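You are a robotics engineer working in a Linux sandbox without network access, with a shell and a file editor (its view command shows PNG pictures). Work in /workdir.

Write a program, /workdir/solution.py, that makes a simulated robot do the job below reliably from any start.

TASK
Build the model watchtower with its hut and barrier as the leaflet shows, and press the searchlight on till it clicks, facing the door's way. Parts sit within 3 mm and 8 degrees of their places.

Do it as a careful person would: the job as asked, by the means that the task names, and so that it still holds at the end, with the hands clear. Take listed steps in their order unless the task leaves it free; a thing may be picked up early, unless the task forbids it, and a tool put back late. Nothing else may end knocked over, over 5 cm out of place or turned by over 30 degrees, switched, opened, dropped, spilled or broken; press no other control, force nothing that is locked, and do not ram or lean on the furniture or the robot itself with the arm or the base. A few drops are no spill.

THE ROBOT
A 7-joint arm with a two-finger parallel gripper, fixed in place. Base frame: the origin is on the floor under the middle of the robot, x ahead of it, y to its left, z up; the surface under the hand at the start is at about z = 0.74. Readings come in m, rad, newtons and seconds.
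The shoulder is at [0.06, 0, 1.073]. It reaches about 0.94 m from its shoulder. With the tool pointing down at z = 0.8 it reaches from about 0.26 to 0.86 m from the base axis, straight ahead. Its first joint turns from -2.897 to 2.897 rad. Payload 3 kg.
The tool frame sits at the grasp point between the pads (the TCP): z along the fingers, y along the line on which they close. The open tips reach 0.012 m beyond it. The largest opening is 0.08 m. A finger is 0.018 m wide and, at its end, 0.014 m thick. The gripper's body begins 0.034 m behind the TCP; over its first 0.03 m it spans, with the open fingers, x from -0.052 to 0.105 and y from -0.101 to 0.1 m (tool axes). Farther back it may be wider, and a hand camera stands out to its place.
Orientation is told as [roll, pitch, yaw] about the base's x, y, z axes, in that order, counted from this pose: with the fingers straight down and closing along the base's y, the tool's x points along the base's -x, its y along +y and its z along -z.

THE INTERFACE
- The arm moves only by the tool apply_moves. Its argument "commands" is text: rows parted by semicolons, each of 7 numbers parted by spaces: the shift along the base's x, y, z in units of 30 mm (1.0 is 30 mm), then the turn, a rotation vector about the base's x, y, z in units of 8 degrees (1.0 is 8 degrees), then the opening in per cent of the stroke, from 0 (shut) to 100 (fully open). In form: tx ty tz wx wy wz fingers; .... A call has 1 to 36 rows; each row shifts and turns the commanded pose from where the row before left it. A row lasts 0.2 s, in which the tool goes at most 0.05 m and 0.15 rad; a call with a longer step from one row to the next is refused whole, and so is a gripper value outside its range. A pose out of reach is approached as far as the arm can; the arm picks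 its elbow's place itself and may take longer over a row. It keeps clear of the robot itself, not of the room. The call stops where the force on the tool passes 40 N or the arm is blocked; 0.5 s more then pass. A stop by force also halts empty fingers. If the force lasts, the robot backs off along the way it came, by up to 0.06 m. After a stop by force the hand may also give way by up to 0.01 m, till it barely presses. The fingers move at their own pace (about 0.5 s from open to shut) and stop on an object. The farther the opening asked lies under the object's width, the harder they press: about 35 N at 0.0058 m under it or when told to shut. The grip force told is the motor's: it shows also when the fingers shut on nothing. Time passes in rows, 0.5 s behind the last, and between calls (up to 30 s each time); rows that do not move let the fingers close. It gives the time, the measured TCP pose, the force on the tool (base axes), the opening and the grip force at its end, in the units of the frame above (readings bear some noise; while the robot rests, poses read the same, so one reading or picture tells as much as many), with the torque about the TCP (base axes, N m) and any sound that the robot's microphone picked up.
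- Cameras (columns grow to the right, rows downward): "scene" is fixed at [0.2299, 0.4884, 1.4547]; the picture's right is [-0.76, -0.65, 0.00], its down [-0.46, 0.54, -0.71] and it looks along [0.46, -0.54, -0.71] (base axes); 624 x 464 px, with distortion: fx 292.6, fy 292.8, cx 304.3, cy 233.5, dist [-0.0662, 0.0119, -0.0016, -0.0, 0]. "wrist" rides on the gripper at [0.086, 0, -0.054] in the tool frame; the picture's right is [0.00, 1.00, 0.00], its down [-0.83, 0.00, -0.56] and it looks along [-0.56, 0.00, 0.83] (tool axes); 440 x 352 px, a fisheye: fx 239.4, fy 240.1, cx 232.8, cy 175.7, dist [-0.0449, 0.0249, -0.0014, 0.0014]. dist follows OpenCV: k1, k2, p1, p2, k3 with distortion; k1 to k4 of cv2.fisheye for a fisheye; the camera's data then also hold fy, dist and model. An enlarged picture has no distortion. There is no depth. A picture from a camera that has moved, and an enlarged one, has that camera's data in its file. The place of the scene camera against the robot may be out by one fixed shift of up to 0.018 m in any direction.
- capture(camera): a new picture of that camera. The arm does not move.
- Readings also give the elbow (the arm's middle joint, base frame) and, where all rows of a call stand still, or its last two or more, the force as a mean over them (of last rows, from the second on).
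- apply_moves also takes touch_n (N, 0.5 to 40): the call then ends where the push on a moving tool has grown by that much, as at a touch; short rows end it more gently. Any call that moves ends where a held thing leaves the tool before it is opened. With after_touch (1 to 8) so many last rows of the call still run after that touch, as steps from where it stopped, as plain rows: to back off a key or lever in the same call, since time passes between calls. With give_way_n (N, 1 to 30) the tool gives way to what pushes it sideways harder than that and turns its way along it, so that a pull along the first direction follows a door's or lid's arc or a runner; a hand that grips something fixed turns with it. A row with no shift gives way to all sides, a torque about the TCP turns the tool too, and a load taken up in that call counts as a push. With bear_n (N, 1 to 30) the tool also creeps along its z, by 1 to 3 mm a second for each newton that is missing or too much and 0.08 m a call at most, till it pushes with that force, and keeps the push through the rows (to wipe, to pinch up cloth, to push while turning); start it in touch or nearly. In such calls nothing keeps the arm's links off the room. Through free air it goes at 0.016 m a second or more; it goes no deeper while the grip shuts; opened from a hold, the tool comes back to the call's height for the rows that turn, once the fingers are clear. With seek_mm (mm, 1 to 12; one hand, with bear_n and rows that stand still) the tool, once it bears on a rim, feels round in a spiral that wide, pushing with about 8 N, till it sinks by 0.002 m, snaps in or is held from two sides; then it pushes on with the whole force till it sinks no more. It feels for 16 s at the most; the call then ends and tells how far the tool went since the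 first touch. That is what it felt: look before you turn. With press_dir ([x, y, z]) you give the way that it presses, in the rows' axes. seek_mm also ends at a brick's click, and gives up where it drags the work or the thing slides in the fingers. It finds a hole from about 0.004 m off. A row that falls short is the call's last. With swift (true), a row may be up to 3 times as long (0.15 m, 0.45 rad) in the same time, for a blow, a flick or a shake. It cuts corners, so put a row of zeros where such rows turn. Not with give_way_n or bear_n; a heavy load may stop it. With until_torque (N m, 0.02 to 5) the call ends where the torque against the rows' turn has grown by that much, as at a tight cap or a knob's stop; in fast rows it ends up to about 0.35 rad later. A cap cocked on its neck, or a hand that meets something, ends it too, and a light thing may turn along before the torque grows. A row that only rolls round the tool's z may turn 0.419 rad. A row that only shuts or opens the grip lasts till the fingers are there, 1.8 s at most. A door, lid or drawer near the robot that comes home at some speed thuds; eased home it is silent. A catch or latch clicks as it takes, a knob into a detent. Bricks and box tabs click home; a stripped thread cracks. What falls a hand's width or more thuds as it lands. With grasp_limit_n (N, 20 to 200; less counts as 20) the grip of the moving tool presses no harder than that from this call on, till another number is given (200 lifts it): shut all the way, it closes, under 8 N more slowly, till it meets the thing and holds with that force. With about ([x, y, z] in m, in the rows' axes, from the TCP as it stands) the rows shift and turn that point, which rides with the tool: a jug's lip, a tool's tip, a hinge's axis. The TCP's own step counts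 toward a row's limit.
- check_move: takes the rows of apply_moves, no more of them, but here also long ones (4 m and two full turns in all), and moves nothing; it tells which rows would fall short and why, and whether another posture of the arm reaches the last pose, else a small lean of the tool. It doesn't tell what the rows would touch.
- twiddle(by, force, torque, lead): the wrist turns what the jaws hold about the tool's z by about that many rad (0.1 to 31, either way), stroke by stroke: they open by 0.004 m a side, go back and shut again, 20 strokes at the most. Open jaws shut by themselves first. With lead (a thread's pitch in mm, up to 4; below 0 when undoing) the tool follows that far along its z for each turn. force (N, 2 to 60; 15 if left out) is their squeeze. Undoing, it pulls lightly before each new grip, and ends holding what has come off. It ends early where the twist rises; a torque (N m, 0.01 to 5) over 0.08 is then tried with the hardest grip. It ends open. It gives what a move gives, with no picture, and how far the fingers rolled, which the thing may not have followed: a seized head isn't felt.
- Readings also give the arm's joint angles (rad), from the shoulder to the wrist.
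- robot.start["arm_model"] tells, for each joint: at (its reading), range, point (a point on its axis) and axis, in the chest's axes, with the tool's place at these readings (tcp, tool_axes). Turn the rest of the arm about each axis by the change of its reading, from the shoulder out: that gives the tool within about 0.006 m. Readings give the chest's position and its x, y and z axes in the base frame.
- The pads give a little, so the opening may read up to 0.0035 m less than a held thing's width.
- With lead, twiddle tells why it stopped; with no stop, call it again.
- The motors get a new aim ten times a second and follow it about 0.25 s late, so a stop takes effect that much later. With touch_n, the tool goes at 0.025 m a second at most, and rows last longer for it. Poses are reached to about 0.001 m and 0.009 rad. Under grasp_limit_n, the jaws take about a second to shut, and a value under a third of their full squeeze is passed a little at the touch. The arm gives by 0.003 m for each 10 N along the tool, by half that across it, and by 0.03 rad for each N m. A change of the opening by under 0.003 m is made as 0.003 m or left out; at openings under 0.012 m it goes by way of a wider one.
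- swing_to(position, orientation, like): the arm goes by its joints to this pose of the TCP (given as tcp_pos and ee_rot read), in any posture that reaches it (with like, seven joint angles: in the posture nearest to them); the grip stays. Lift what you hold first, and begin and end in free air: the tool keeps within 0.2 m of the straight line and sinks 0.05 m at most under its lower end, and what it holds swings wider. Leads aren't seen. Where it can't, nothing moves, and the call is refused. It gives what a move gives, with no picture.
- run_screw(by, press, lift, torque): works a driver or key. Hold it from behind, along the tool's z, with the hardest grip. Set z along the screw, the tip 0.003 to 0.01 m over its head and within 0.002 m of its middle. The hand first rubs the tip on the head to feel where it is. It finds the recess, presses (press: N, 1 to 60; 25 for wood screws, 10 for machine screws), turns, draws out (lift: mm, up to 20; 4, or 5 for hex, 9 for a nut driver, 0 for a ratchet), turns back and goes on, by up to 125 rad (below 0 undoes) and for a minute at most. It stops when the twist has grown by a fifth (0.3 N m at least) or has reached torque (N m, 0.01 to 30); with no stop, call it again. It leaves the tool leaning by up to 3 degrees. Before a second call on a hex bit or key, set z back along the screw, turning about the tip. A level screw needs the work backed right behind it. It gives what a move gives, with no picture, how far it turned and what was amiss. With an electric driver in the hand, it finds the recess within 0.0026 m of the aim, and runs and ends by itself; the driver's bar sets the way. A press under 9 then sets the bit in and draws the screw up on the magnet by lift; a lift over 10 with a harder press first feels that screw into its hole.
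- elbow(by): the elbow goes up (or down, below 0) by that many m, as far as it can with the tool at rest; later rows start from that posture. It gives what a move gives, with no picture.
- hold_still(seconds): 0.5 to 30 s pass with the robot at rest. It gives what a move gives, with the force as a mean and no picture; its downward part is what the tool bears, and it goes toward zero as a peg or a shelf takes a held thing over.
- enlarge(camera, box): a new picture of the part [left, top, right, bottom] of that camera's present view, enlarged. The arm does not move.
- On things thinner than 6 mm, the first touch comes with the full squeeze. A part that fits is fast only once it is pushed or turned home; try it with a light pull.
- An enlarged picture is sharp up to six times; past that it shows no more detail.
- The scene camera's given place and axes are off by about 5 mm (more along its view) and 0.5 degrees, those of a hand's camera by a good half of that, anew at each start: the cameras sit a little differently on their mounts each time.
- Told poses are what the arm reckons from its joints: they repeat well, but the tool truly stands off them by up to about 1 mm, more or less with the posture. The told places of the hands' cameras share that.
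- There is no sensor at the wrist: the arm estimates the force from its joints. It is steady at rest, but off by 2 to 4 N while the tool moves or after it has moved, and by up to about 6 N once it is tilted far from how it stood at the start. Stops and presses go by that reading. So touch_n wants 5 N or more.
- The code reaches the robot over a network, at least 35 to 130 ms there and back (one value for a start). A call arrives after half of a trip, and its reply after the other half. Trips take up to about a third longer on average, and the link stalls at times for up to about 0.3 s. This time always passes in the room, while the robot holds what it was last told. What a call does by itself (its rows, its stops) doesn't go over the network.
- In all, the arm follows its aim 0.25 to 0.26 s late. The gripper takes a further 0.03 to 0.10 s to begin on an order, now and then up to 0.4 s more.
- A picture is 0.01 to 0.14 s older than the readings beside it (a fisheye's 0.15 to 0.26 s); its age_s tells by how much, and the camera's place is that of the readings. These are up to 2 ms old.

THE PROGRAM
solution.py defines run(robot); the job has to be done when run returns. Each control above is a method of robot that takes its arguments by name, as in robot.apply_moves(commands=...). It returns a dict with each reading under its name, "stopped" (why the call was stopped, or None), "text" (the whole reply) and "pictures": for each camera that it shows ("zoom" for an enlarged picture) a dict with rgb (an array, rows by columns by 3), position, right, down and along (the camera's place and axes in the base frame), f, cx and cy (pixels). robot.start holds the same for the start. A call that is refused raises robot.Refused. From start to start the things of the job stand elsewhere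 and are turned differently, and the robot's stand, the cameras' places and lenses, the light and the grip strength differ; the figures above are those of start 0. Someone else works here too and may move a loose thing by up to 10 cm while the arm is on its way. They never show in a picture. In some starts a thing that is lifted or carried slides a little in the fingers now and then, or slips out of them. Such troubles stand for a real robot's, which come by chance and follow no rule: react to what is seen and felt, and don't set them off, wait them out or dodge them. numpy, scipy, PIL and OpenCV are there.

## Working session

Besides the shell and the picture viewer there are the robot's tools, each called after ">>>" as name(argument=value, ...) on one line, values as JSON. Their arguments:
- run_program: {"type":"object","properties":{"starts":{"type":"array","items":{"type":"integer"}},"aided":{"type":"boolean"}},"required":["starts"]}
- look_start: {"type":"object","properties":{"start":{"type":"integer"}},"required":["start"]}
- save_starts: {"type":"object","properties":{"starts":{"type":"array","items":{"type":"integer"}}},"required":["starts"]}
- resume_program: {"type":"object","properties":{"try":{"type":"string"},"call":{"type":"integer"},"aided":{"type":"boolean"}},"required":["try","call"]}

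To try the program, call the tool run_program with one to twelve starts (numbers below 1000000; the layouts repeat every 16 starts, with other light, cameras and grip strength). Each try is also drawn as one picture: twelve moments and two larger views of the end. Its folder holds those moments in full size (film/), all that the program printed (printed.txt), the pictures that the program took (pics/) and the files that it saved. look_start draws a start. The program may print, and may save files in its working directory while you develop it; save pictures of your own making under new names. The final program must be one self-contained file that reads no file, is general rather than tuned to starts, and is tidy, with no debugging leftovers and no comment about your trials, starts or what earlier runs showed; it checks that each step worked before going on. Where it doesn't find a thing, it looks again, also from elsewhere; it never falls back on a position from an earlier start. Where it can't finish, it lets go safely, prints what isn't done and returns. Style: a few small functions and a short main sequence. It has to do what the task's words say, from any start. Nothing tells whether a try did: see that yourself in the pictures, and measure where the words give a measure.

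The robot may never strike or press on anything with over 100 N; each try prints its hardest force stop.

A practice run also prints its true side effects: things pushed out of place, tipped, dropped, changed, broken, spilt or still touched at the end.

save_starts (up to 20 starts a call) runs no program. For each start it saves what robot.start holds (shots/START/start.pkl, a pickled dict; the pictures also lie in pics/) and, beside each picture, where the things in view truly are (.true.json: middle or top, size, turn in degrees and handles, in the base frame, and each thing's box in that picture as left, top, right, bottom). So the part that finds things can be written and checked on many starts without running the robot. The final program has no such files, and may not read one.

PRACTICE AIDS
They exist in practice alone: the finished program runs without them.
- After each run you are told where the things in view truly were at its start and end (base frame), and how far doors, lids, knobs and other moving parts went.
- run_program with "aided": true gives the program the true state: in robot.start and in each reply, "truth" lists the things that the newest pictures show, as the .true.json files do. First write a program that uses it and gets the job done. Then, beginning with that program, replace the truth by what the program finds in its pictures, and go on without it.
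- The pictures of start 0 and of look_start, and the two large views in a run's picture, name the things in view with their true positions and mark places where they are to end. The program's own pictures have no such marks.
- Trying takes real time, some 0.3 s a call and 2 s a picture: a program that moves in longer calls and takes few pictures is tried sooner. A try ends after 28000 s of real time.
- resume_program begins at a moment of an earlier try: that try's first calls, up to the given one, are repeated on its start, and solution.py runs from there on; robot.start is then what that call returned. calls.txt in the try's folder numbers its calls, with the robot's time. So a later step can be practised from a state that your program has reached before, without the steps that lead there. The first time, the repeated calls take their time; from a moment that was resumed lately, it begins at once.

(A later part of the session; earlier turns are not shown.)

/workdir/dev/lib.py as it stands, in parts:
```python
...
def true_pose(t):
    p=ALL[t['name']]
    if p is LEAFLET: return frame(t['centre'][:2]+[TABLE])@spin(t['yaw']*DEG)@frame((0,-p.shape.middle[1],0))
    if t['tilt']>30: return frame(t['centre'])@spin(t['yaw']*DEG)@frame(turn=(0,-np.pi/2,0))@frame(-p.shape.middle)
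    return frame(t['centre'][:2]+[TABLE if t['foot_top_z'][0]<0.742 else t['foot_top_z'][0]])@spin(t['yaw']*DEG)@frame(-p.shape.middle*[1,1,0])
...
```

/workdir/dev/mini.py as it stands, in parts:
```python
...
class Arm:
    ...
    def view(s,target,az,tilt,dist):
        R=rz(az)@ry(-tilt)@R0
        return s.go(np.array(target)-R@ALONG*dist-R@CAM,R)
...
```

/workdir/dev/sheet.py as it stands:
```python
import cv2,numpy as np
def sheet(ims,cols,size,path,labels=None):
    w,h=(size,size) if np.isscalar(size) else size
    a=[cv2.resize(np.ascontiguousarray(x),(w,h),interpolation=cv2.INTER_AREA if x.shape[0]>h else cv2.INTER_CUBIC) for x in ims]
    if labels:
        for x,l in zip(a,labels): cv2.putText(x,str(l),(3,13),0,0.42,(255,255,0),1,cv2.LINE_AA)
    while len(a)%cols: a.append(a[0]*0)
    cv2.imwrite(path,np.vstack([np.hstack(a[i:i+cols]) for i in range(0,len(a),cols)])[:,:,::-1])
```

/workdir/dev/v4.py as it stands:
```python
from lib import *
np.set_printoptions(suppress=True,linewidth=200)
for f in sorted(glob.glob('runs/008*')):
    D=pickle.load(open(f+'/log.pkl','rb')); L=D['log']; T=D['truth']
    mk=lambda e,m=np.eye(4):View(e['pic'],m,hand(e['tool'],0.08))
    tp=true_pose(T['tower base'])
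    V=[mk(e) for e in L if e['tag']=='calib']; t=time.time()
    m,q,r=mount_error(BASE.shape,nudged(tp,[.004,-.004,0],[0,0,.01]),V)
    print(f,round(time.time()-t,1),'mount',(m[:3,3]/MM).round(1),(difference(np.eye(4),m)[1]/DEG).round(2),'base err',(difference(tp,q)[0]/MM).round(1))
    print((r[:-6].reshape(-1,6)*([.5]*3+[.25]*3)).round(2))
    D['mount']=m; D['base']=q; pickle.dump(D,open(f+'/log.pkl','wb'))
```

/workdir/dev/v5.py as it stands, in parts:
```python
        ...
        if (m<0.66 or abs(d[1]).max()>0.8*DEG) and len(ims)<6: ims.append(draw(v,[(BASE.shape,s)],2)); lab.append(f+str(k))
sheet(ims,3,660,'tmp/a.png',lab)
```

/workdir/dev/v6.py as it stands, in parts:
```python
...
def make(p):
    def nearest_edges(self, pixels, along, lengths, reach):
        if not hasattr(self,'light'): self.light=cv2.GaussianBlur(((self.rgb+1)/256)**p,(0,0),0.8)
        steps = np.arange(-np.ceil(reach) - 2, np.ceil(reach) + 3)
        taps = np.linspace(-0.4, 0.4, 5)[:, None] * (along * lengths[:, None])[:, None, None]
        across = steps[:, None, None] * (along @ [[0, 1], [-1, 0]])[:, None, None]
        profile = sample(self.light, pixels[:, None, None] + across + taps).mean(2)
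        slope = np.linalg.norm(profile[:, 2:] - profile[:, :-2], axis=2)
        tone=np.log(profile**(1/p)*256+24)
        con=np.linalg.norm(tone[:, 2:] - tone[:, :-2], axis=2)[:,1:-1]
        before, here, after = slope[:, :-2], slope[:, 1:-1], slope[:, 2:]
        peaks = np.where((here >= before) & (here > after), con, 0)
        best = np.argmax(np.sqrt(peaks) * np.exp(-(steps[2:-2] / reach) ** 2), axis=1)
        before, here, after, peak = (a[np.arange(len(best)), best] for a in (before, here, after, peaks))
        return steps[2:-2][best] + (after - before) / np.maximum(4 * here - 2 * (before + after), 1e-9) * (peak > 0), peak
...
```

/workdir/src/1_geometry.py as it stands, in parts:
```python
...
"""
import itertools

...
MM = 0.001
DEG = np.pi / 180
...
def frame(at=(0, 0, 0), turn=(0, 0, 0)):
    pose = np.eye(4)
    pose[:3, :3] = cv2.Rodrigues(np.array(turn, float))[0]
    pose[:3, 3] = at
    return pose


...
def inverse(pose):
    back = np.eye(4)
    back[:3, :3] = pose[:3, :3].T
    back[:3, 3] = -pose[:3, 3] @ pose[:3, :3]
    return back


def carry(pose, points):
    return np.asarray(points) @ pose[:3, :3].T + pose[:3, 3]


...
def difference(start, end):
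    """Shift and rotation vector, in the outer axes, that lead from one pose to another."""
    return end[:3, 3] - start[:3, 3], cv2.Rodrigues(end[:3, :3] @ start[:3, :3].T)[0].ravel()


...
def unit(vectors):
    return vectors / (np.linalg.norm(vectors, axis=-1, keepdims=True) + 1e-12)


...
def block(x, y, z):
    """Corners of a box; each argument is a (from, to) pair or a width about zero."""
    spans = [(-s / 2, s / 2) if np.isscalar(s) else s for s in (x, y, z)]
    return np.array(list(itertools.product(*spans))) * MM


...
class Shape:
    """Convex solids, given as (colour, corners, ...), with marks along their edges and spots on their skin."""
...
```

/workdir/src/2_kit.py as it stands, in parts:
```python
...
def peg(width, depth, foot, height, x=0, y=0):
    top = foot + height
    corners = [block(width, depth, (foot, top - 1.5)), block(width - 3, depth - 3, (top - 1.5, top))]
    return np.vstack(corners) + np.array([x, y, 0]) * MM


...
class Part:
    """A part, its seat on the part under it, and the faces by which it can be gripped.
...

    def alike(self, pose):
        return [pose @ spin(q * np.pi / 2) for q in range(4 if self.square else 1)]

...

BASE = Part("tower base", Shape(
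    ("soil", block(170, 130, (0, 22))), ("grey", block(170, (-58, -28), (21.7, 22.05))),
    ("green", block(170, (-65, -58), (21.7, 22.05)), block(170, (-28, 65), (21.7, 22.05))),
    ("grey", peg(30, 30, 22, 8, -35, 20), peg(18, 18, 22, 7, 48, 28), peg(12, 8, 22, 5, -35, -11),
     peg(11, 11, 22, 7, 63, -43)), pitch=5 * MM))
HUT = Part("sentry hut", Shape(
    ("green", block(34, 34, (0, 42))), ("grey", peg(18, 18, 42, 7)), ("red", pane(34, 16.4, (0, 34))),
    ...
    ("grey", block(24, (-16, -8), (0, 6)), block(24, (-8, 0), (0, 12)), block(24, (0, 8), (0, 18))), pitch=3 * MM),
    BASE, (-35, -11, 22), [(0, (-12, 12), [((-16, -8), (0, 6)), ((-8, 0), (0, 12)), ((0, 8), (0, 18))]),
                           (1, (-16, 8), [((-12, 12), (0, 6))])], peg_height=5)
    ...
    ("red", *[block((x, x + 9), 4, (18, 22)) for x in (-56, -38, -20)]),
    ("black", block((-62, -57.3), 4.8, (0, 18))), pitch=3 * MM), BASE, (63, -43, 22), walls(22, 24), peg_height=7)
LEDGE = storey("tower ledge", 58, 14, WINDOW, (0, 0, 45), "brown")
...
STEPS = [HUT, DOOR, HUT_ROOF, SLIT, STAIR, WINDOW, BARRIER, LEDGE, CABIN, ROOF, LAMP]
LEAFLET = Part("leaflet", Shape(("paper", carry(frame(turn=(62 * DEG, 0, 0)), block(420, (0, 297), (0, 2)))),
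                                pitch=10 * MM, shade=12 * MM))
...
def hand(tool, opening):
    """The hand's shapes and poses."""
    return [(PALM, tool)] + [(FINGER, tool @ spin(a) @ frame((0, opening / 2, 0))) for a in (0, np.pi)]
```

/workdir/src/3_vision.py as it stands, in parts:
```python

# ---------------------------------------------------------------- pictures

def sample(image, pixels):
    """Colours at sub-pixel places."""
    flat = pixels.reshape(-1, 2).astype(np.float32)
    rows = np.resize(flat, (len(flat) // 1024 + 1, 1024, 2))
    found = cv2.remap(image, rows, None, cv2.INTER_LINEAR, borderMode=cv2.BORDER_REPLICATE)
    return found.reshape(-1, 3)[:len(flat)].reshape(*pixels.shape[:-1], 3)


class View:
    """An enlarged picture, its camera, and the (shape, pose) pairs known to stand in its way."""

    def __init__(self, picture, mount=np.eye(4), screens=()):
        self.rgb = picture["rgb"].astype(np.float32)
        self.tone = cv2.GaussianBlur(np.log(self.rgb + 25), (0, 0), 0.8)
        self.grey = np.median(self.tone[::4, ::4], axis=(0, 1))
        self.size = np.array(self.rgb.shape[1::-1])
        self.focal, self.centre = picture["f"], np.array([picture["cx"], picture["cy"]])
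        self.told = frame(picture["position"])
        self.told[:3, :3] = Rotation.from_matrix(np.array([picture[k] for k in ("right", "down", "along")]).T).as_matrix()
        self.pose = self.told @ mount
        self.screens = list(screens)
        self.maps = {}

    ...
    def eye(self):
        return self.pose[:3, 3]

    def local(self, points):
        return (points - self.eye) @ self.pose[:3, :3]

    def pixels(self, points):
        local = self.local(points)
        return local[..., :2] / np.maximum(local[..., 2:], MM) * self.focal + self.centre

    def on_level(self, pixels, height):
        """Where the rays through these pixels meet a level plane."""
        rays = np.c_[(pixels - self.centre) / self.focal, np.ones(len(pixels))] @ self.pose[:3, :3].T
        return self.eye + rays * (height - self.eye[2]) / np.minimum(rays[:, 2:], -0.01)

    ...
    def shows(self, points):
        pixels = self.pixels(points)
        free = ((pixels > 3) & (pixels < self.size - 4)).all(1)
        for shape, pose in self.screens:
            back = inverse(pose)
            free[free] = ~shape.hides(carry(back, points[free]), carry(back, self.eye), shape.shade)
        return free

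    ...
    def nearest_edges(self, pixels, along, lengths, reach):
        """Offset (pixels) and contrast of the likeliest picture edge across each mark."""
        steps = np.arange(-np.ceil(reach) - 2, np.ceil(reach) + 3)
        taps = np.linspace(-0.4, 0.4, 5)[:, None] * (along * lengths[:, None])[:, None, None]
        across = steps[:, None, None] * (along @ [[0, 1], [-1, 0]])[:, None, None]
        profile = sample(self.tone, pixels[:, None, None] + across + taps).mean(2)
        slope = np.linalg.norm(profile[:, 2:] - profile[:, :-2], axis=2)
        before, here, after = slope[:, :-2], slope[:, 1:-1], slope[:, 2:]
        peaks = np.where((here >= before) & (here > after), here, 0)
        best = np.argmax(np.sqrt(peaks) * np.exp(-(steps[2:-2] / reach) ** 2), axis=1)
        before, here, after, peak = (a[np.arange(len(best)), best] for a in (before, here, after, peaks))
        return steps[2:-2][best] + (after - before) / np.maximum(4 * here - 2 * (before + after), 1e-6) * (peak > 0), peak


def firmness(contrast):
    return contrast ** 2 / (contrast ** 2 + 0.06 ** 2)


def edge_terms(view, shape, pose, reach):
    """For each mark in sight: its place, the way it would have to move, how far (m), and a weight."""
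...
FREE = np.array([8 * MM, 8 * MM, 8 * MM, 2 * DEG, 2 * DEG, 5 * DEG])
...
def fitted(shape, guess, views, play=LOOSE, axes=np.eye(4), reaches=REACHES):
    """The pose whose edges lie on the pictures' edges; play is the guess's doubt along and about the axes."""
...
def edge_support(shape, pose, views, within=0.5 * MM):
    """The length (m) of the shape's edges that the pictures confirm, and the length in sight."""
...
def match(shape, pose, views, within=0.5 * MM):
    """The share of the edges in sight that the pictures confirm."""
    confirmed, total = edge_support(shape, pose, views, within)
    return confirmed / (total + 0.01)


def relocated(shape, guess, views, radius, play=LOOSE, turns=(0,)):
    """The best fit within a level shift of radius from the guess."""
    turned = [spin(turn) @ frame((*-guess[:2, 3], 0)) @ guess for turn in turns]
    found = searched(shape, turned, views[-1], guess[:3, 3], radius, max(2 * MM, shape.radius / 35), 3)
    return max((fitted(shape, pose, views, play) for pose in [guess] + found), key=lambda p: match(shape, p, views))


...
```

```bash
cd /workdir && cat dev/fitdims.py | cut -c1-220; cat runs/008_start19/pics/007_zoom.json | head -c 900
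```

```text
import sys,pickle; sys.path.insert(0,'dev')
from sheet import *
exec(open('src/1_geometry.py').read()+open('src/3_vision.py').read())
Shape.shade=0
def peg(w,d,z,h,c,x=0,y=0): return np.vstack([block(w,d,(z,z+h-c)),block(w-2*c,d-2*c,(z+h-c,z+h))])+[x*MM,y*MM,0]
def pane(half,x,z): return block(x,(-half-0.05,-half+1),z)
def storey(p,extra): return Shape(('pale',block(p['w'],p['w'],(0,p['h'])),peg(p['pw'],p['pw'],p['h'],p['top']-p['h'],p['c'])),*extra)
def drum(prof,z): return carry(frame((0,0,z*MM),(np.pi/2,0,0)),lathe(prof))
M={
'door storey':(dict(w=44,h=52,pw=30,top=60,c=2,dw=19,d0=17,d1=48),lambda p:storey(p,[('red',pane(p['w']/2,p['dw'],(p['d0'],p['d1'])))])),
'slit storey':(dict(w=44,h=38,pw=30,top=46,c=2,a=4,b=14,d0=19.5,d1=22.5),lambda p:storey(p,[('dark',*all_round(pane(p['w']/2,(p['a'],p['b']),(p['d0'],p['d1']))),*all_round(pane(p['w']/2,(-p['b'],-p['a']),(p['d0'],p['d1']
'window storey':(dict(w=44,h=45,pw=30,top=53,c=2,dw=16.5,d0=16,d1=33.5),lambda p:storey(p,[('dark',*all_round(pane(p['w']/2,p['dw'],(p['d0'],p['d1']))))])),
'lookout cabin':(dict(w=54,h=36,pw=30,top=44,c=2,dw=10,s=12,d0=13,d1=30),lambda p:storey(p,[('dark',*[q for k in (-1.5,-.5,.5,1.5) for q in all_round(pane(p['w']/2,(k*p['s']-p['dw']/2,k*p['s']+p['dw']/2),(p['d0'],p['d1']
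'tower ledge':(dict(w=58,h=14,pw=30,top=22,c=2),lambda p:storey(p,[])),
'sentry hut':(dict(w=34,h=42,pw=18,top=49,c=2,dw=16,d1=34,ww=14,w0=21,w1=33),lambda p:storey(p,[('red',pane(p['w']/2,p['dw'],(0,p['d1']))),('dark',*all_round(pane(p['w']/2,p['ww'],(p['w0'],p['w1'])),(1,2,3)))])),
'pointed roof':(dict(w=42,h=9,top=23),lambda p:Shape(('red',np.vstack([block(p['w'],p['w'],(0,p['h'])),[0,0,p['top']*MM]])))),
'railed roof':(dict(w=58,h=13,r=25.3,t=1.4,top=24,pr=2.2,ph=19,pc=1),lambda p:Shape(('dark',block(p['w'],p['w'],(0,p['h'])),*all_round(block(2*p['r']+p['t'],(p['r']-p['t']/2,p['r']+p['t']/2),(p['top']-p['t'],p['top']))),
'door stair':(dict(w=24,w1=23,w3=23,h1=6,h2=12,h3=18,a=-12,b=-4,c=4,d=12),lambda p:Shape(('pale',block(p['w1'],(p['a'],p['b']),(0,p['h1'])),block(p['w'],(p['b'],p['d']),(0,p['h2'])),block(p['w3'],(p['c'],p['d']),(p['h2']
'striped barrier':(dict(w=22,h=24,t=4,a0=18,a1=22,end=-65,l0=-62,l1=-57,lw=5),lambda p:Shape(('pale',block(p['w'],p['w'],(0,p['h']))),('red',*[block((p['end']+(-11-p['end'])*k/6,p['end']+(-11-p['end'])*(k+1)/6),p['t'],(p
'searchlight':(dict(fr=10,fh=8,sr=3.5,z=28,r=10,f=11,b=-7,b2=-11.5,br=6,c=1,lr=8,hr=2.5),lambda p:Shape(('dark',lathe([(p['fr'],0),(p['fr'],p['fh'])]),lathe([(p['sr'],p['fh']),(p['sr'],p['z'])]),lathe([(p['hr'],-.05),(p[
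'tower base':(dict(w=170,d=130,h=22,tx=-35,ty=20,tw=30,th=8,hx=50,hy=28,hw=18,hh=7,sx=-35,sy=-11,sw=12,sd=8,sh=5,bx=64,by=-43,bw=11,bh=6,c=2,c2=1.5,r0=-58,r1=-28),lambda p:Shape(('green',block(p['w'],p['d'],(0,p['h']))),
}
def draw(v,sh,pose,k=1):
    im=cv2.resize(v.rgb.astype(np.uint8),None,fx=k,fy=k,interpolation=cv2.INTER_CUBIC)
    _,px,al,ln=v.edges_of(sh,pose)
    for p,a,l in zip(px,al,ln):
        cv2.line(im,tuple((((p-a*l*.25+.5)*k-.5)*16).astype(int)),tuple((((p+a*l*.25+.5)*k-.5)*16).astype(int)),(0,255,255),1,cv2.LINE_AA,4)
    return im
def strength(sh,views,poses):
    s=0
    for v,pose in zip(views,poses):
        pts,px,al,ln=v.edges_of(sh,pose)
        n=al@[[0,1],[-1,0]]; taps=np.linspace(-.4,.4,5)[:,None]*(al*ln[:,None])[:,None]
        g=np.linalg.norm((sample(v.tone,px[:,None]+taps+n[:,None]*.8)-sample(v.tone,px[:,None]+taps-n[:,None]*.8)).mean(1),axis=1)
        s+=np.sum((np.sqrt(g)-0.2)*ln)
    return s
if __name__=='__main__':
  for n in sys.argv[1:]:
    n=[k for k in M if n in k][0]
    L=pickle.load(open('runs/005_start12/log.pkl' if n=='tower base' else 'runs/004_start14/log.pkl','rb'))
    t=[t for e in L for t in e['truth'] if t['name']==n][0]
    E=[e for e in L if e['tag']==n]
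    if n!='tower base': E=E[1:] if n not in ('door storey','searchlight','door stair','lookout cabin','railed roof','sentry hut') else E
    V=[View(e['pic']) for e in E]
    p,mk=M[n]; sh=mk(p)
    g=frame(t['centre'][:2]+[.74],(0,0,t['yaw']*DEG))
    if n=='striped barrier': g=g@frame((.027,0,0))
    if n=='searchlight': g=frame((.421,.164,.75))@spin(72*DEG)@frame(turn=(0,-np.pi/2,0))@frame((0,0,-.019))
    free=np.array([.02,.02,.02,.01,.01,.3]) if n!='searchlight' else np.array([.02,.02,.02,.1,.1,.3])
    P=[fitted(sh,g,[v],play=np.array([.003,.003,.003,.002,.002,.1]),reaches=np.r_[.005,.005,.004,.004,REACHES]) for v in V]
    for it in range(3):
        for k in p:
            if k in ('w','d') and n!='door stair' or (k=='fr'): continue
            c=p[k]+np.arange(-5,6)*[.3,.15,.1][it]; s=[]
            for x in c:
                try: s.append(strength(mk({**p,k:x}),V,P))
                except Exception: s.append(-1e9)
            p[k]=round(float(c[np.argmax(s)]),2)
        sh=mk(p); P=[fitted(sh,q,[v],play=free,reaches=REACHES[3:]) for v,q in zip(V,P)]
    print(n,p); sys.stdout.flush()
    pickle.dump([draw(v,sh,q) for v,q in zip(V,P)],open('tmp/fit_%s.pkl'%n.replace(' ','_'),'wb'))
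{"position": [0.5525, 0.2913, 0.9538], "right": [0.8628, 0.5055, 0.0033], "down": [0.3155, -0.5436, 0.7778], "along": [0.395, -0.6701, -0.6285], "f": 565.0, "cx": 222.1, "cy": 290.4, "age_s": 0.232}
```

```bash
cd /workdir && python - <<'E'
s=open('src/3_vision.py').read()
s=s.replace('''        self.tone = cv2.GaussianBlur(np.log(self.rgb + 25), (0, 0), 0.8)
''','''        self.light = cv2.GaussianBlur((self.rgb + 1) ** 2, (0, 0), 0.8)
        self.tone = toned(self.light)
''')
s=s.replace('''        profile = sample(self.tone, pixels[:, None, None] + across + taps).mean(2)
        slope = np.linalg.norm(profile[:, 2:] - profile[:, :-2], axis=2)
        before, here, after = slope[:, :-2], slope[:, 1:-1], slope[:, 2:]
        peaks = np.where((here >= before) & (here > after), here, 0)
''','''        profile = sample(self.light, pixels[:, None, None] + across + taps).mean(2)
        slope, contrast = (np.linalg.norm(p[:, 2:] - p[:, :-2], axis=2) for p in (profile, toned(profile)))
        before, here, after = slope[:, :-2], slope[:, 1:-1], slope[:, 2:]
        peaks = np.where((here >= before) & (here > after), contrast[:, 1:-1], 0)
''')
s=s.replace('''class View:''','''def toned(light):
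    """Light on a scale where equal steps are equal contrasts."""
    return np.log(np.sqrt(light) + 24)


class View:''')
open('src/3_vision.py','w').write(s)
E
cat > dev/v7.py <<'E'
from lib import *
np.set_printoptions(suppress=True,linewidth=200)
names=['sx','sy','z0','r0','r1']+[f'{p}{a}' for p in 'THSB' for a in ('x','y','w','top')]+['f','asp','k1','cx','cy','bias']
N=np.zeros((len(names),)*2); B=np.zeros(len(names))
pegs=[(-35,20,30,30),(48,28,18,18),(-35,-11,12,8),(63,-43,11,11)]
for f in sorted(glob.glob('runs/008*')):
    D=pickle.load(open(f+'/log.pkl','rb')); L=D['log']; T=D['truth']
    for e in [e for e in L if e['tag']=='calib']:
        v=View(e['pic'],D['mount'],hand(e['tool'],0.08)); q=fitted(BASE.shape,D['base'],[v],FREE); q=fitted(BASE.shape,q,[v],FREE)
        P,W,G,w=edge_terms(v,BASE.shape,q,0.8*MM); p=carry(inverse(q),P)/MM; wl=W@q[:3,:3]
        J=np.zeros((len(p),len(names))); top=p[:,2]>22.1
        ex=abs(p[:,0])>84.9; ey=abs(p[:,1])>64.9
        J[:,0]=ex*np.sign(p[:,0])*wl[:,0]; J[:,1]=0*ey*np.sign(p[:,1])*wl[:,1]; J[:,2]=(p[:,2]<.1)*wl[:,2]
        J[:,3]=(abs(p[:,1]+58)<.1)*wl[:,1]; J[:,4]=(abs(p[:,1]+28)<.1)*wl[:,1]
        for k,(x,y,a,b) in enumerate(pegs):
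            m=(abs(p[:,0]-x)<a/2+.1)&(abs(p[:,1]-y)<b/2+.1)&top
            J[:,5+4*k]=m*wl[:,0]; J[:,6+4*k]=m*wl[:,1]
            J[:,7+4*k]=m*((abs(p[:,0]-x)>a/2-.1)*np.sign(p[:,0]-x)*wl[:,0]+(abs(p[:,1]-y)>b/2-.1)*np.sign(p[:,1]-y)*wl[:,1]); J[:,8+4*k]=m*wl[:,2]*(p[:,2]>25.4)
        l=v.local(P); wc=(W@v.pose[:3,:3])[:,:2]; u=l[:,:2]/l[:,2:]; z=l[:,2]/MM
        J[:,-6]=np.sum(wc*u,1)*z/100; J[:,-5]=wc[:,1]*u[:,1]*z/100; J[:,-4]=np.sum(wc*u,1)*np.sum(u*u,1)*z/100; J[:,-3]=wc[:,0]*z/240; J[:,-2]=wc[:,1]*z/240
        K=np.c_[W,np.cross(P-q[:3,3],W)*10]; A=np.c_[K,J]; H=A.T*w@A; g=A.T*w@(G/MM)
        S=np.linalg.solve(H[:6,:6],np.c_[H[:6,6:],g[:6]]); N+=H[6:,6:]-H[6:,:6]@S[:,:-1]; B+=g[6:]-H[6:,:6]@S[:,-1]
for use in (np.arange(len(names))<21, np.arange(len(names))>=0):
    n=N[use][:,use]+1e-3*np.eye(use.sum()); x=np.linalg.solve(n,B[use]); sd=np.sqrt(np.diag(np.linalg.inv(n)))*.3
    print({k:f'{a:.2f}±{s:.2f}' for k,a,s in zip(np.array(names)[use].tolist(),x,sd)})
E
python dev/v4.py | grep mount; python dev/v7.py
```

```text
runs/008_start19 0.6 mount [ 0.6 -2.2 -3. ] [-0.32 -0.09  0.08] base err [1.3 0.1 0. ]
runs/008_start22 0.6 mount [-2.3 -3.  -5.9] [-0.08 -0.15  0.03] base err [1.5 0.7 0. ]
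runs/008_start23 0.6 mount [-2.5 -0.2 -2.4] [-0.36  0.3   0.19] base err [ 0.1 -0.9  0. ]
runs/008_start28 0.6 mount [-2.   0.  -3.1] [-0.53  0.01  0.2 ] base err [-1.3 -0.5  0. ]
runs/008_start29 0.6 mount [ 0.5 -0.3  0.1] [-0.32  0.21  0.3 ] base err [-1.3 -0.3  0. ]
runs/008_start31 0.6 mount [-0.2 -1.6 -5.4] [-0.18 -0.34  0.11] base err [0.1 0.1 0. ]
{'sx': '-0.03±0.01', 'sy': '0.00±9.49', 'z0': '0.47±0.03', 'r0': '0.62±0.02', 'r1': '0.20±0.01', 'Tx': '-0.04±0.02', 'Ty': '0.06±0.02', 'Tw': '0.04±0.01', 'Ttop': '0.31±0.02', 'Hx': '0.07±0.02', 'Hy': '0.09±0.02', 'Hw': '0.02±0.02', 'Htop': '0.32±0.03', 'Sx': '-0.03±0.03', 'Sy': '0.20±0.02', 'Sw': '-0.01±0.02', 'Stop': '0.29±0.03', 'Bx': '-0.21±0.04', 'By': '0.43±0.03', 'Bw': '0.03±0.03', 'Btop': '0.09±0.04'}
{'sx': '-0.05±0.02', 'sy': '0.00±9.49', 'z0': '0.43±0.03', 'r0': '0.62±0.02', 'r1': '0.19±0.01', 'Tx': '-0.05±0.02', 'Ty': '0.06±0.02', 'Tw': '0.04±0.01', 'Ttop': '0.25±0.02', 'Hx': '0.07±0.02', 'Hy': '0.09±0.02', 'Hw': '0.02±0.02', 'Htop': '0.27±0.03', 'Sx': '-0.04±0.03', 'Sy': '0.19±0.02', 'Sw': '-0.01±0.02', 'Stop': '0.23±0.03', 'Bx': '-0.22±0.04', 'By': '0.43±0.03', 'Bw': '0.02±0.03', 'Btop': '0.04±0.05', 'f': '-0.99±0.17', 'asp': '0.14±0.07', 'k1': '0.33±0.16', 'cx': '-0.29±0.09', 'cy': '-2.08±0.57', 'bias': '0.00±9.49'}
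```

```bash
cd /workdir && python - <<'E'
s=open('src/2_kit.py').read()
a=s.index('BASE = Part'); b=s.index('HUT = Part')
s=s[:a]+'''BASE = Part("tower base", Shape(
    ("soil", block(170, 130, (0.3, 21.8))), ("grey", block(170, (-57.4, -27.8), (21.75, 21.85))),
    ("green", block(170, (-65, -57.4), (21.75, 21.85)), block(170, (-27.8, 65), (21.75, 21.85))),
    ("grey", peg(30, 30, 22, 8, -35, 20), peg(18, 18, 22, 7, 48, 28), peg(12, 8, 22, 5, -35, -10.85),
     peg(11, 11, 22, 6.8, 62.8, -42.6)), pitch=5 * MM))
'''+s[b:]
s=s.replace('BASE, (63, -43, 22)','BASE, (62.8, -42.6, 22)').replace('BASE, (-35, -11, 22)','BASE, (-35, -10.85, 22)')
s=s.replace('(foot, top - 1.5))','(foot - 0.15, top - 1.5))')
open('src/2_kit.py','w').write(s)
E
python dev/v4.py | cut -c1-120; python dev/v7.py
cat > dev/v8.py <<'E'
from lib import *
np.set_printoptions(suppress=True,linewidth=200)
def busy(view):
    right, down = (cv2.Sobel(view.tone, -1, *order) / 4 for order in ((1, 0), (0, 1)))
    size = np.sqrt(np.sum(right ** 2 + down ** 2, axis=2)) + 1e-6
    gain = firmness(size / 2.5) / size ** 2
    xx, xy, yy = (cv2.GaussianBlur(gain * np.sum(a * b, axis=2), (0, 0), 9) for a, b in ((right, right), (right, down), (down, down)))
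    return (xx + yy) / 2 - np.hypot((xx - yy) / 2, xy)
ims=[]
for f in sys.argv[1:]:
    D=pickle.load(open(f+'/log.pkl','rb')); L=D['log']; T=D['truth']
    for e in [e for e in L if e['tag']=='tile']:
        v=View(e['pic'],D['mount'],hand(e['tool'],0.08)+[(BASE.shape,D['base']),(LEAFLET.shape,D['leaflet'])])
        b=busy(v); im=v.rgb.astype(np.uint8).copy()
        pk=np.argwhere((b==cv2.dilate(b,np.ones((15,15))))&(b>0.015))[:,::-1]
        P=v.on_level(pk.astype(float),TABLE+0.015); ok=v.shows(P)
        for p,o in zip(pk,ok):
            if o: cv2.circle(im,tuple(map(int,p)),3,(0,255,255),-1); cv2.putText(im,'%d'%(b[p[1],p[0]]*1000),tuple(map(int,p+4)),0,.5,(0,255,255),1,cv2.LINE_AA)
        ims.append(im)
sheet(ims,6,330,'tmp/a.png')
E
python dev/v8.py runs/008_start{19,22,23,28}
```

```text
runs/008_start19 0.6 mount [ 0.6 -2.1 -2.6] [-0.28 -0.04  0.02] base err [ 1.3 -0.2  0. ]
[[ 0.55  0.03  0.31 -0.06 -0.01  0.1 ]
 [ 0.09  0.22  0.13  0.08 -0.06  0.  ]
 [-0.39 -1.99  0.99  0.18  0.59  0.12]
 [-0.27  0.82 -0.75  0.39 -0.1  -0.15]
 [ 0.05  0.02 -0.17  0.07 -0.27 -0.08]]
runs/008_start22 0.6 mount [-2.  -2.8 -5.6] [-0.01 -0.21  0.02] base err [1.5 0.7 0. ]
[[ 0.68 -0.05  0.17  0.06 -0.08  0.19]
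 [-0.27  0.03 -0.42 -0.02 -0.11 -0.06]
 [-0.02 -0.27  0.59  0.09 -0.08 -0.01]
 [-0.18  0.27 -0.51  0.09 -0.13 -0.08]
 [-0.11  0.03  0.25  0.11 -0.61 -0.03]]
runs/008_start23 0.6 mount [-1.7 -0.7 -2.7] [-0.28  0.3   0.21] base err [-0.7  0.2  0. ]
[[ 0.14  0.09 -0.29  0.03 -0.09  0.1 ]
 [ 0.59 -0.62 -0.42 -0.33 -0.03 -0.1 ]
 [-0.63  0.1   0.36 -0.16  0.34 -0.03]
 [-0.11  0.09  0.6  -0.12  0.24  0.05]
 [ 0.    0.25  0.21  0.25 -0.02 -0.02]]
runs/008_start28 0.6 mount [-1.9  0.3 -2.9] [-0.45 -0.    0.17] base err [-1.3 -0.5  0. ]
[[ 0.14 -0.1  -0.44 -0.21  0.02  0.05]
 [ 0.09 -0.11  0.1  -0.03 -0.02 -0.05]
 [-0.29 -0.09  0.66 -0.23  0.64  0.02]
 [-0.09  0.49 -0.3   0.14  0.15 -0.01]
 [ 0.14 -0.15  0.27 -0.   -0.11 -0.01]]
runs/008_start29 0.6 mount [ 0.4 -0.2  0.3] [-0.29  0.2   0.3 ] base err [-1.4 -0.3  0. ]
[[ 0.47 -0.24  0.09 -0.22 -0.01  0.08]
 [-0.2   0.16 -0.48  0.03 -0.02  0.  ]
 [-0.02 -0.35  0.35 -0.24  0.17  0.  ]
 [-0.42  0.19 -0.05  0.23  0.21 -0.09]
 [ 0.18  0.23  0.33  0.14 -0.26  0.01]]
runs/008_start31 0.7 mount [-0.3 -1.5 -5. ] [-0.14 -0.33  0.13] base err [0.1 0.1 0. ]
[[ 0.35 -0.33  0.2  -0.16  0.03  0.12]
 [ 0.4  -0.09  0.15 -0.03 -0.04 -0.16]
 [-0.84 -0.3   1.16  0.09  0.75 -0.  ]
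 [-0.32  0.53 -0.52  0.25 -0.08 -0.02]
 [ 0.25  0.23 -0.09 -0.13 -0.2   0.06]]
{'sx': '0.01±0.01', 'sy': '0.00±9.49', 'z0': '0.00±9.49', 'r0': '0.00±9.49', 'r1': '0.00±9.49', 'Tx': '-0.04±0.02', 'Ty': '-0.01±0.02', 'Tw': '0.04±0.01', 'Ttop': '0.19±0.02', 'Hx': '0.10±0.02', 'Hy': '0.04±0.02', 'Hw': '0.02±0.01', 'Htop': '0.20±0.03', 'Sx': '-0.04±0.03', 'Sy': '0.04±0.03', 'Sw': '-0.01±0.03', 'Stop': '0.19±0.03', 'Bx': '-0.16±0.05', 'By': '0.17±0.03', 'Bw': '0.00±9.49', 'Btop': '0.21±0.05'}
{'sx': '-0.01±0.02', 'sy': '0.00±9.49', 'z0': '0.00±9.49', 'r0': '0.00±9.49', 'r1': '0.00±9.49', 'Tx': '-0.05±0.02', 'Ty': '-0.00±0.02', 'Tw': '0.04±0.01', 'Ttop': '0.12±0.02', 'Hx': '0.09±0.02', 'Hy': '0.04±0.02', 'Hw': '0.02±0.01', 'Htop': '0.15±0.03', 'Sx': '-0.05±0.03', 'Sy': '0.04±0.03', 'Sw': '-0.01±0.03', 'Stop': '0.13±0.03', 'Bx': '-0.18±0.05', 'By': '0.17±0.03', 'Bw': '0.00±9.49', 'Btop': '0.17±0.05', 'f': '-1.07±0.15', 'asp': '0.23±0.07', 'k1': '0.44±0.15', 'cx': '-0.17±0.08', 'cy': '-2.79±0.55', 'bias': '0.00±9.49'}
```

View /workdir/tmp/a.png

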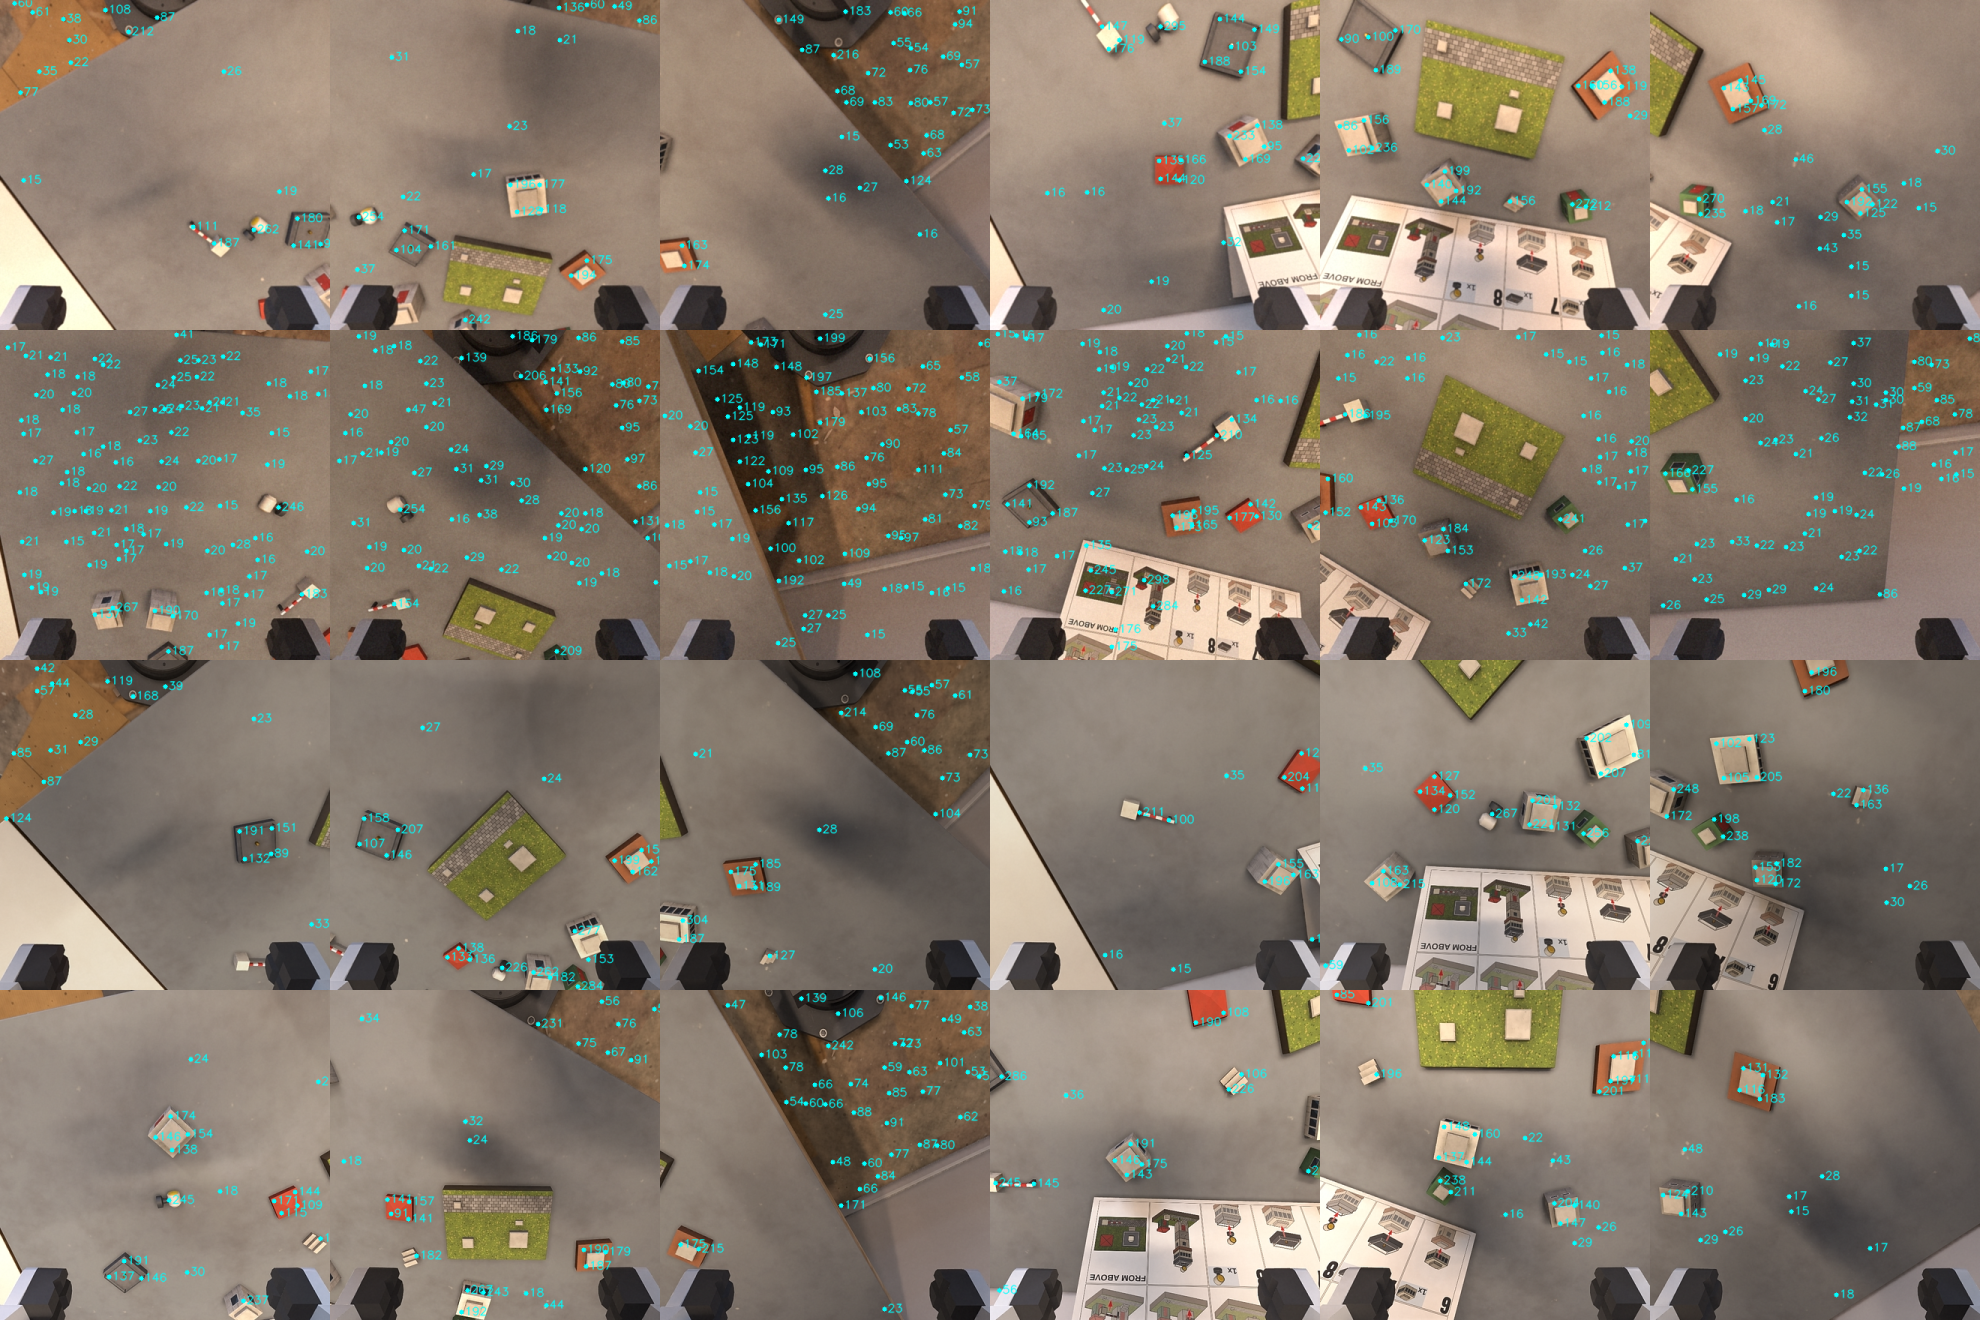

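```bash
cd /workdir && cat > dev/v9.py <<'E'
from lib import *
np.set_printoptions(suppress=True,linewidth=200)
for f in sorted(glob.glob('runs/008*')):
    D=pickle.load(open(f+'/log.pkl','rb')); L=D['log']; T=D['truth']; out=[]
    for e in [e for e in L if e['tag'] in('calib','find','tile')]:
        v=View(e['pic'],D['mount'],hand(e['tool'],0.08))
        if edge_support(BASE.shape,D['base'],[v])[1]<2.2: continue
        q=fitted(BASE.shape,D['base'],[v],FREE); q=fitted(BASE.shape,q,[v],FREE)
        r=D['base'][:3,3]-v.eye; d=difference(D['base'],q)
        out.append((e['tag'][0],round(np.linalg.norm(r),2),round(d[0]@unit(r)/MM,1),round(d[1]@v.pose[:3,0]/DEG,2)))
    print(f,' '.join('%s %.2f: %.1f %.2f |'%o for o in out))
L=pickle.load(open('runs/005_start12/log.pkl','rb'))
t=[t for e in L for t in e['truth'] if t['name']=='tower base'][0]; tp=true_pose(t)
for e in L:
    if e['tag']=='tower base':
        v=View(e['pic']); q=relocated(BASE.shape,tp,[v],0.02,FREE); q=fitted(BASE.shape,q,[v],FREE); r=tp[:3,3]-v.eye; d=difference(tp,q)
        print(np.linalg.norm(r).round(2),(d[0]@v.pose[:3,:3]/MM).round(1),round(match(BASE.shape,q,[v]),2))
e=[e for e in D['log'] if e['tag']=='calib'][0]; print({k:v for k,v in e['pic'].items() if k!='rgb'}); print({k:v for k,v in D['start']['pictures']['wrist'].items() if k!='rgb'})
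E
python dev/v9.py; grep -m3 enlarge runs/008_start31/calls.txt | cut -c1-200
```

```text
runs/008_start19 f 0.44: 0.9 0.14 | c 0.29: -0.1 -0.06 | c 0.29: -0.1 -0.01 | c 0.30: -1.3 0.52 | c 0.29: 1.1 -0.37 | c 0.30: 0.1 0.27 | t 0.50: 1.2 -0.33 | t 0.39: 0.8 1.38 |
runs/008_start22 f 0.44: 1.8 -0.30 | c 0.30: 0.3 -0.04 | c 0.30: 0.1 -0.10 | c 0.30: -0.6 -0.12 | c 0.30: 0.6 0.01 | c 0.30: -0.2 0.59 | t 0.52: 0.4 0.04 | t 0.40: -0.8 2.16 |
runs/008_start23 f 0.44: -0.7 0.70 | c 0.29: 0.2 -0.01 | c 0.29: 0.9 -0.22 | c 0.30: -0.5 0.34 | c 0.29: -0.4 0.10 | c 0.30: -0.2 -0.01 | t 0.43: -1.7 1.14 |
runs/008_start28 f 0.44: 0.3 0.15 | c 0.29: 0.5 -0.14 | c 0.29: 0.0 -0.03 | c 0.30: -0.7 0.68 | c 0.29: 0.5 -0.19 | c 0.30: -0.3 0.11 | t 0.45: -1.2 0.29 |
runs/008_start29 f 0.43: 1.3 0.12 | c 0.29: 0.3 -0.06 | c 0.29: 0.2 -0.03 | c 0.29: -0.5 0.30 | c 0.29: 0.3 -0.31 | c 0.29: -0.4 0.28 | t 0.52: 3.2 -0.23 | t 0.36: 0.4 0.30 |
runs/008_start31 f 0.44: 0.5 -0.20 | c 0.30: 0.1 -0.14 | c 0.29: 0.2 -0.04 | c 0.30: -1.3 0.68 | c 0.30: 0.8 -0.21 | c 0.30: -0.1 0.17 | t 0.56: -0.7 -0.43 | t 0.41: -0.1 1.41 |
0.3 [-2.5 -0.9 -1.3] 0.75
0.3 [-1.5 -1.  -0.2] 0.95
0.3 [-2.  -0.8 -0.1] 0.87
0.29 [-1.5 -0.7  0.2] 0.87
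0.29 [-1.6 -0.8 -0.2] 0.92
0.29 [-1.3 -0.8 -0.6] 0.9
0.29 [-2.4  0.3 -0.2] 0.83
0.29 [-2.1  0.3  0.6] 0.93
0.29 [-1.8  0.1 -0.9] 0.73
0.29 [-3.1 -0.2  0. ] 0.88
0.29 [-2.9 -0.2 -0.2] 0.9
0.29 [-2.9 -0.3  0.1] 0.87
0.29 [-2.7 -1.5 -1.6] 0.85
0.29 [-3.3 -1.3 -0.8] 0.91
0.29 [-3.1 -1.4 -0.8] 0.89
{'position': array([0.6409, 0.4398, 0.9538]), 'right': array([ 0.9424,  0.3345, -0.0031]), 'down': array([ 0.2121, -0.5905,  0.7787]), 'along': array([ 0.2587, -0.7344, -0.6274]), 'f': 560.2, 'cx': 220.6, 'cy': 292.7, 'age_s': 0.167}
{'position': array([ 0.3289, -0.0364,  1.1244]), 'right': array([0.0017, 1.    , 0.0021]), 'down': array([ 0.8269, -0.0026,  0.5624]), 'along': array([ 0.5624,  0.0008, -0.8269]), 'f': 239.4, 'cx': 232.8, 'cy': 175.7, 'fy': 240.1, 'dist': array([-0.0449,  0.0249, -0.0014,  0.0014]), 'model': 'fisheye', 'age_s': 0.176}
2 4.2 s enlarge
4 7.1 s enlarge
6 12.1 s enlarge
```

```bash
cd /workdir && python - <<'E'
s=open('src/2_kit.py').read()
s=s.replace('''    def alike(self, pose):''','''    @functools.cached_property
    def rests(self):
        """The ways in which the part can lie on a level top through the origin, the upright one first."""
        solids = [hull for _, hull in self.shape.solids]
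        centre = np.average([h.points.mean(0) for h in solids], axis=0, weights=[h.volume for h in solids])
        hull, rests = ConvexHull(self.shape.corners), [frame((*-self.shape.middle[:2], 0))]
        faces = np.unique(hull.equations.round(4), axis=0)
        for face in faces:
            foot = centre - (centre @ face[:3] + face[3]) * face[:3]
            stable = np.sum(faces[:, :3] @ foot + faces[:, 3] > -0.3 * MM) == 1
            known = max(-(same[2, :3] @ face[:3]) for rest in rests for same in self.alike(rest))
            if stable and known < np.cos(15 * DEG):
                rest = frame(turn=Rotation.align_vectors([[0, 0, -1]], [face[:3]])[0].as_rotvec())
                rests.append(frame((*-carry(rest, self.shape.middle)[:2], -face[3])) @ rest)
        return rests

    def alike(self, pose):''')
open('src/2_kit.py','w').write(s)
s=open('src/1_geometry.py').read()
s=s.replace('import itertools','import functools\nimport itertools')
open('src/1_geometry.py','w').write(s)
E
python - <<'E'
import sys; sys.path.insert(0,'/workdir/dev')
from lib import *
np.set_printoptions(suppress=True,linewidth=200)
for p in STEPS: print(p.name,len(p.rests),[tuple(r[2].round(2).tolist()[:3])+(round(r[2,3]*1000,1),) for r in p.rests])
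E
```

```text
sentry hut 6 [(0.0, 0.0, 1.0, np.float64(0.0)), (0.59, 0.0, -0.81, np.float64(43.9)), (0.0, 0.59, -0.81, np.float64(43.9)), (-0.0, 0.0, -1.0, np.float64(49.0)), (0.0, -0.59, -0.81, np.float64(43.9)), (-0.59, 0.0, -0.81, np.float64(43.9))]
door storey 5 [(0.0, 0.0, 1.0, np.float64(0.0)), (1.0, 0.0, 0.0, np.float64(22.0)), (-0.0, 0.0, -1.0, np.float64(60.0)), (0.0, -1.0, 0.0, np.float64(22.0)), (-1.0, 0.0, 0.0, np.float64(22.0))]
pointed roof 3 [(0.0, 0.0, 1.0, np.float64(0.0)), (1.0, 0.0, 0.0, np.float64(21.0)), (0.54, 0.0, -0.84, np.float64(18.9))]
slit storey 3 [(0.0, 0.0, 1.0, np.float64(0.0)), (0.69, 0.0, -0.73, np.float64(42.7)), (-0.0, 0.0, -1.0, np.float64(46.0))]
door stair 5 [(0.0, 0.0, 1.0, np.float64(0.0)), (1.0, 0.0, 0.0, np.float64(12.0)), (0.0, 0.6, -0.8, np.float64(14.4)), (0.0, -1.0, 0.0, np.float64(8.0)), (-1.0, 0.0, 0.0, np.float64(12.0))]
window storey 3 [(0.0, 0.0, 1.0, np.float64(0.0)), (0.69, 0.0, -0.73, np.float64(47.8)), (-0.0, 0.0, -1.0, np.float64(53.0))]
striped barrier 5 [(0.0, 0.0, 1.0, np.float64(0.0)), (0.99, 0.0, 0.16, np.float64(61.2)), (0.0, 1.0, 0.0, np.float64(11.0)), (0.0, -1.0, 0.0, np.float64(11.0)), (-1.0, 0.0, 0.0, np.float64(11.0))]
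tower ledge 3 [(0.0, 0.0, 1.0, np.float64(0.0)), (1.0, 0.0, 0.0, np.float64(29.0)), (-0.0, 0.0, -1.0, np.float64(22.0))]
lookout cabin 3 [(0.0, 0.0, 1.0, np.float64(0.0)), (0.51, 0.0, -0.86, np.float64(44.7)), (-0.0, 0.0, -1.0, np.float64(44.0))]
railed roof 4 [(0.0, 0.0, 1.0, np.float64(0.0)), (1.0, 0.0, 0.0, np.float64(29.0)), (0.96, 0.0, -0.29, np.float64(31.6)), (-0.0, 0.0, -1.0, np.float64(23.5))]
searchlight 5 [(0.0, 0.0, 1.0, np.float64(0.0)), (1.0, 0.0, 0.0, np.float64(10.0)), (0.7, -0.7, 0.08, np.float64(9.8)), (-0.7, -0.7, 0.08, np.float64(9.8)), (-1.0, 0.0, 0.0, np.float64(10.0))]
```

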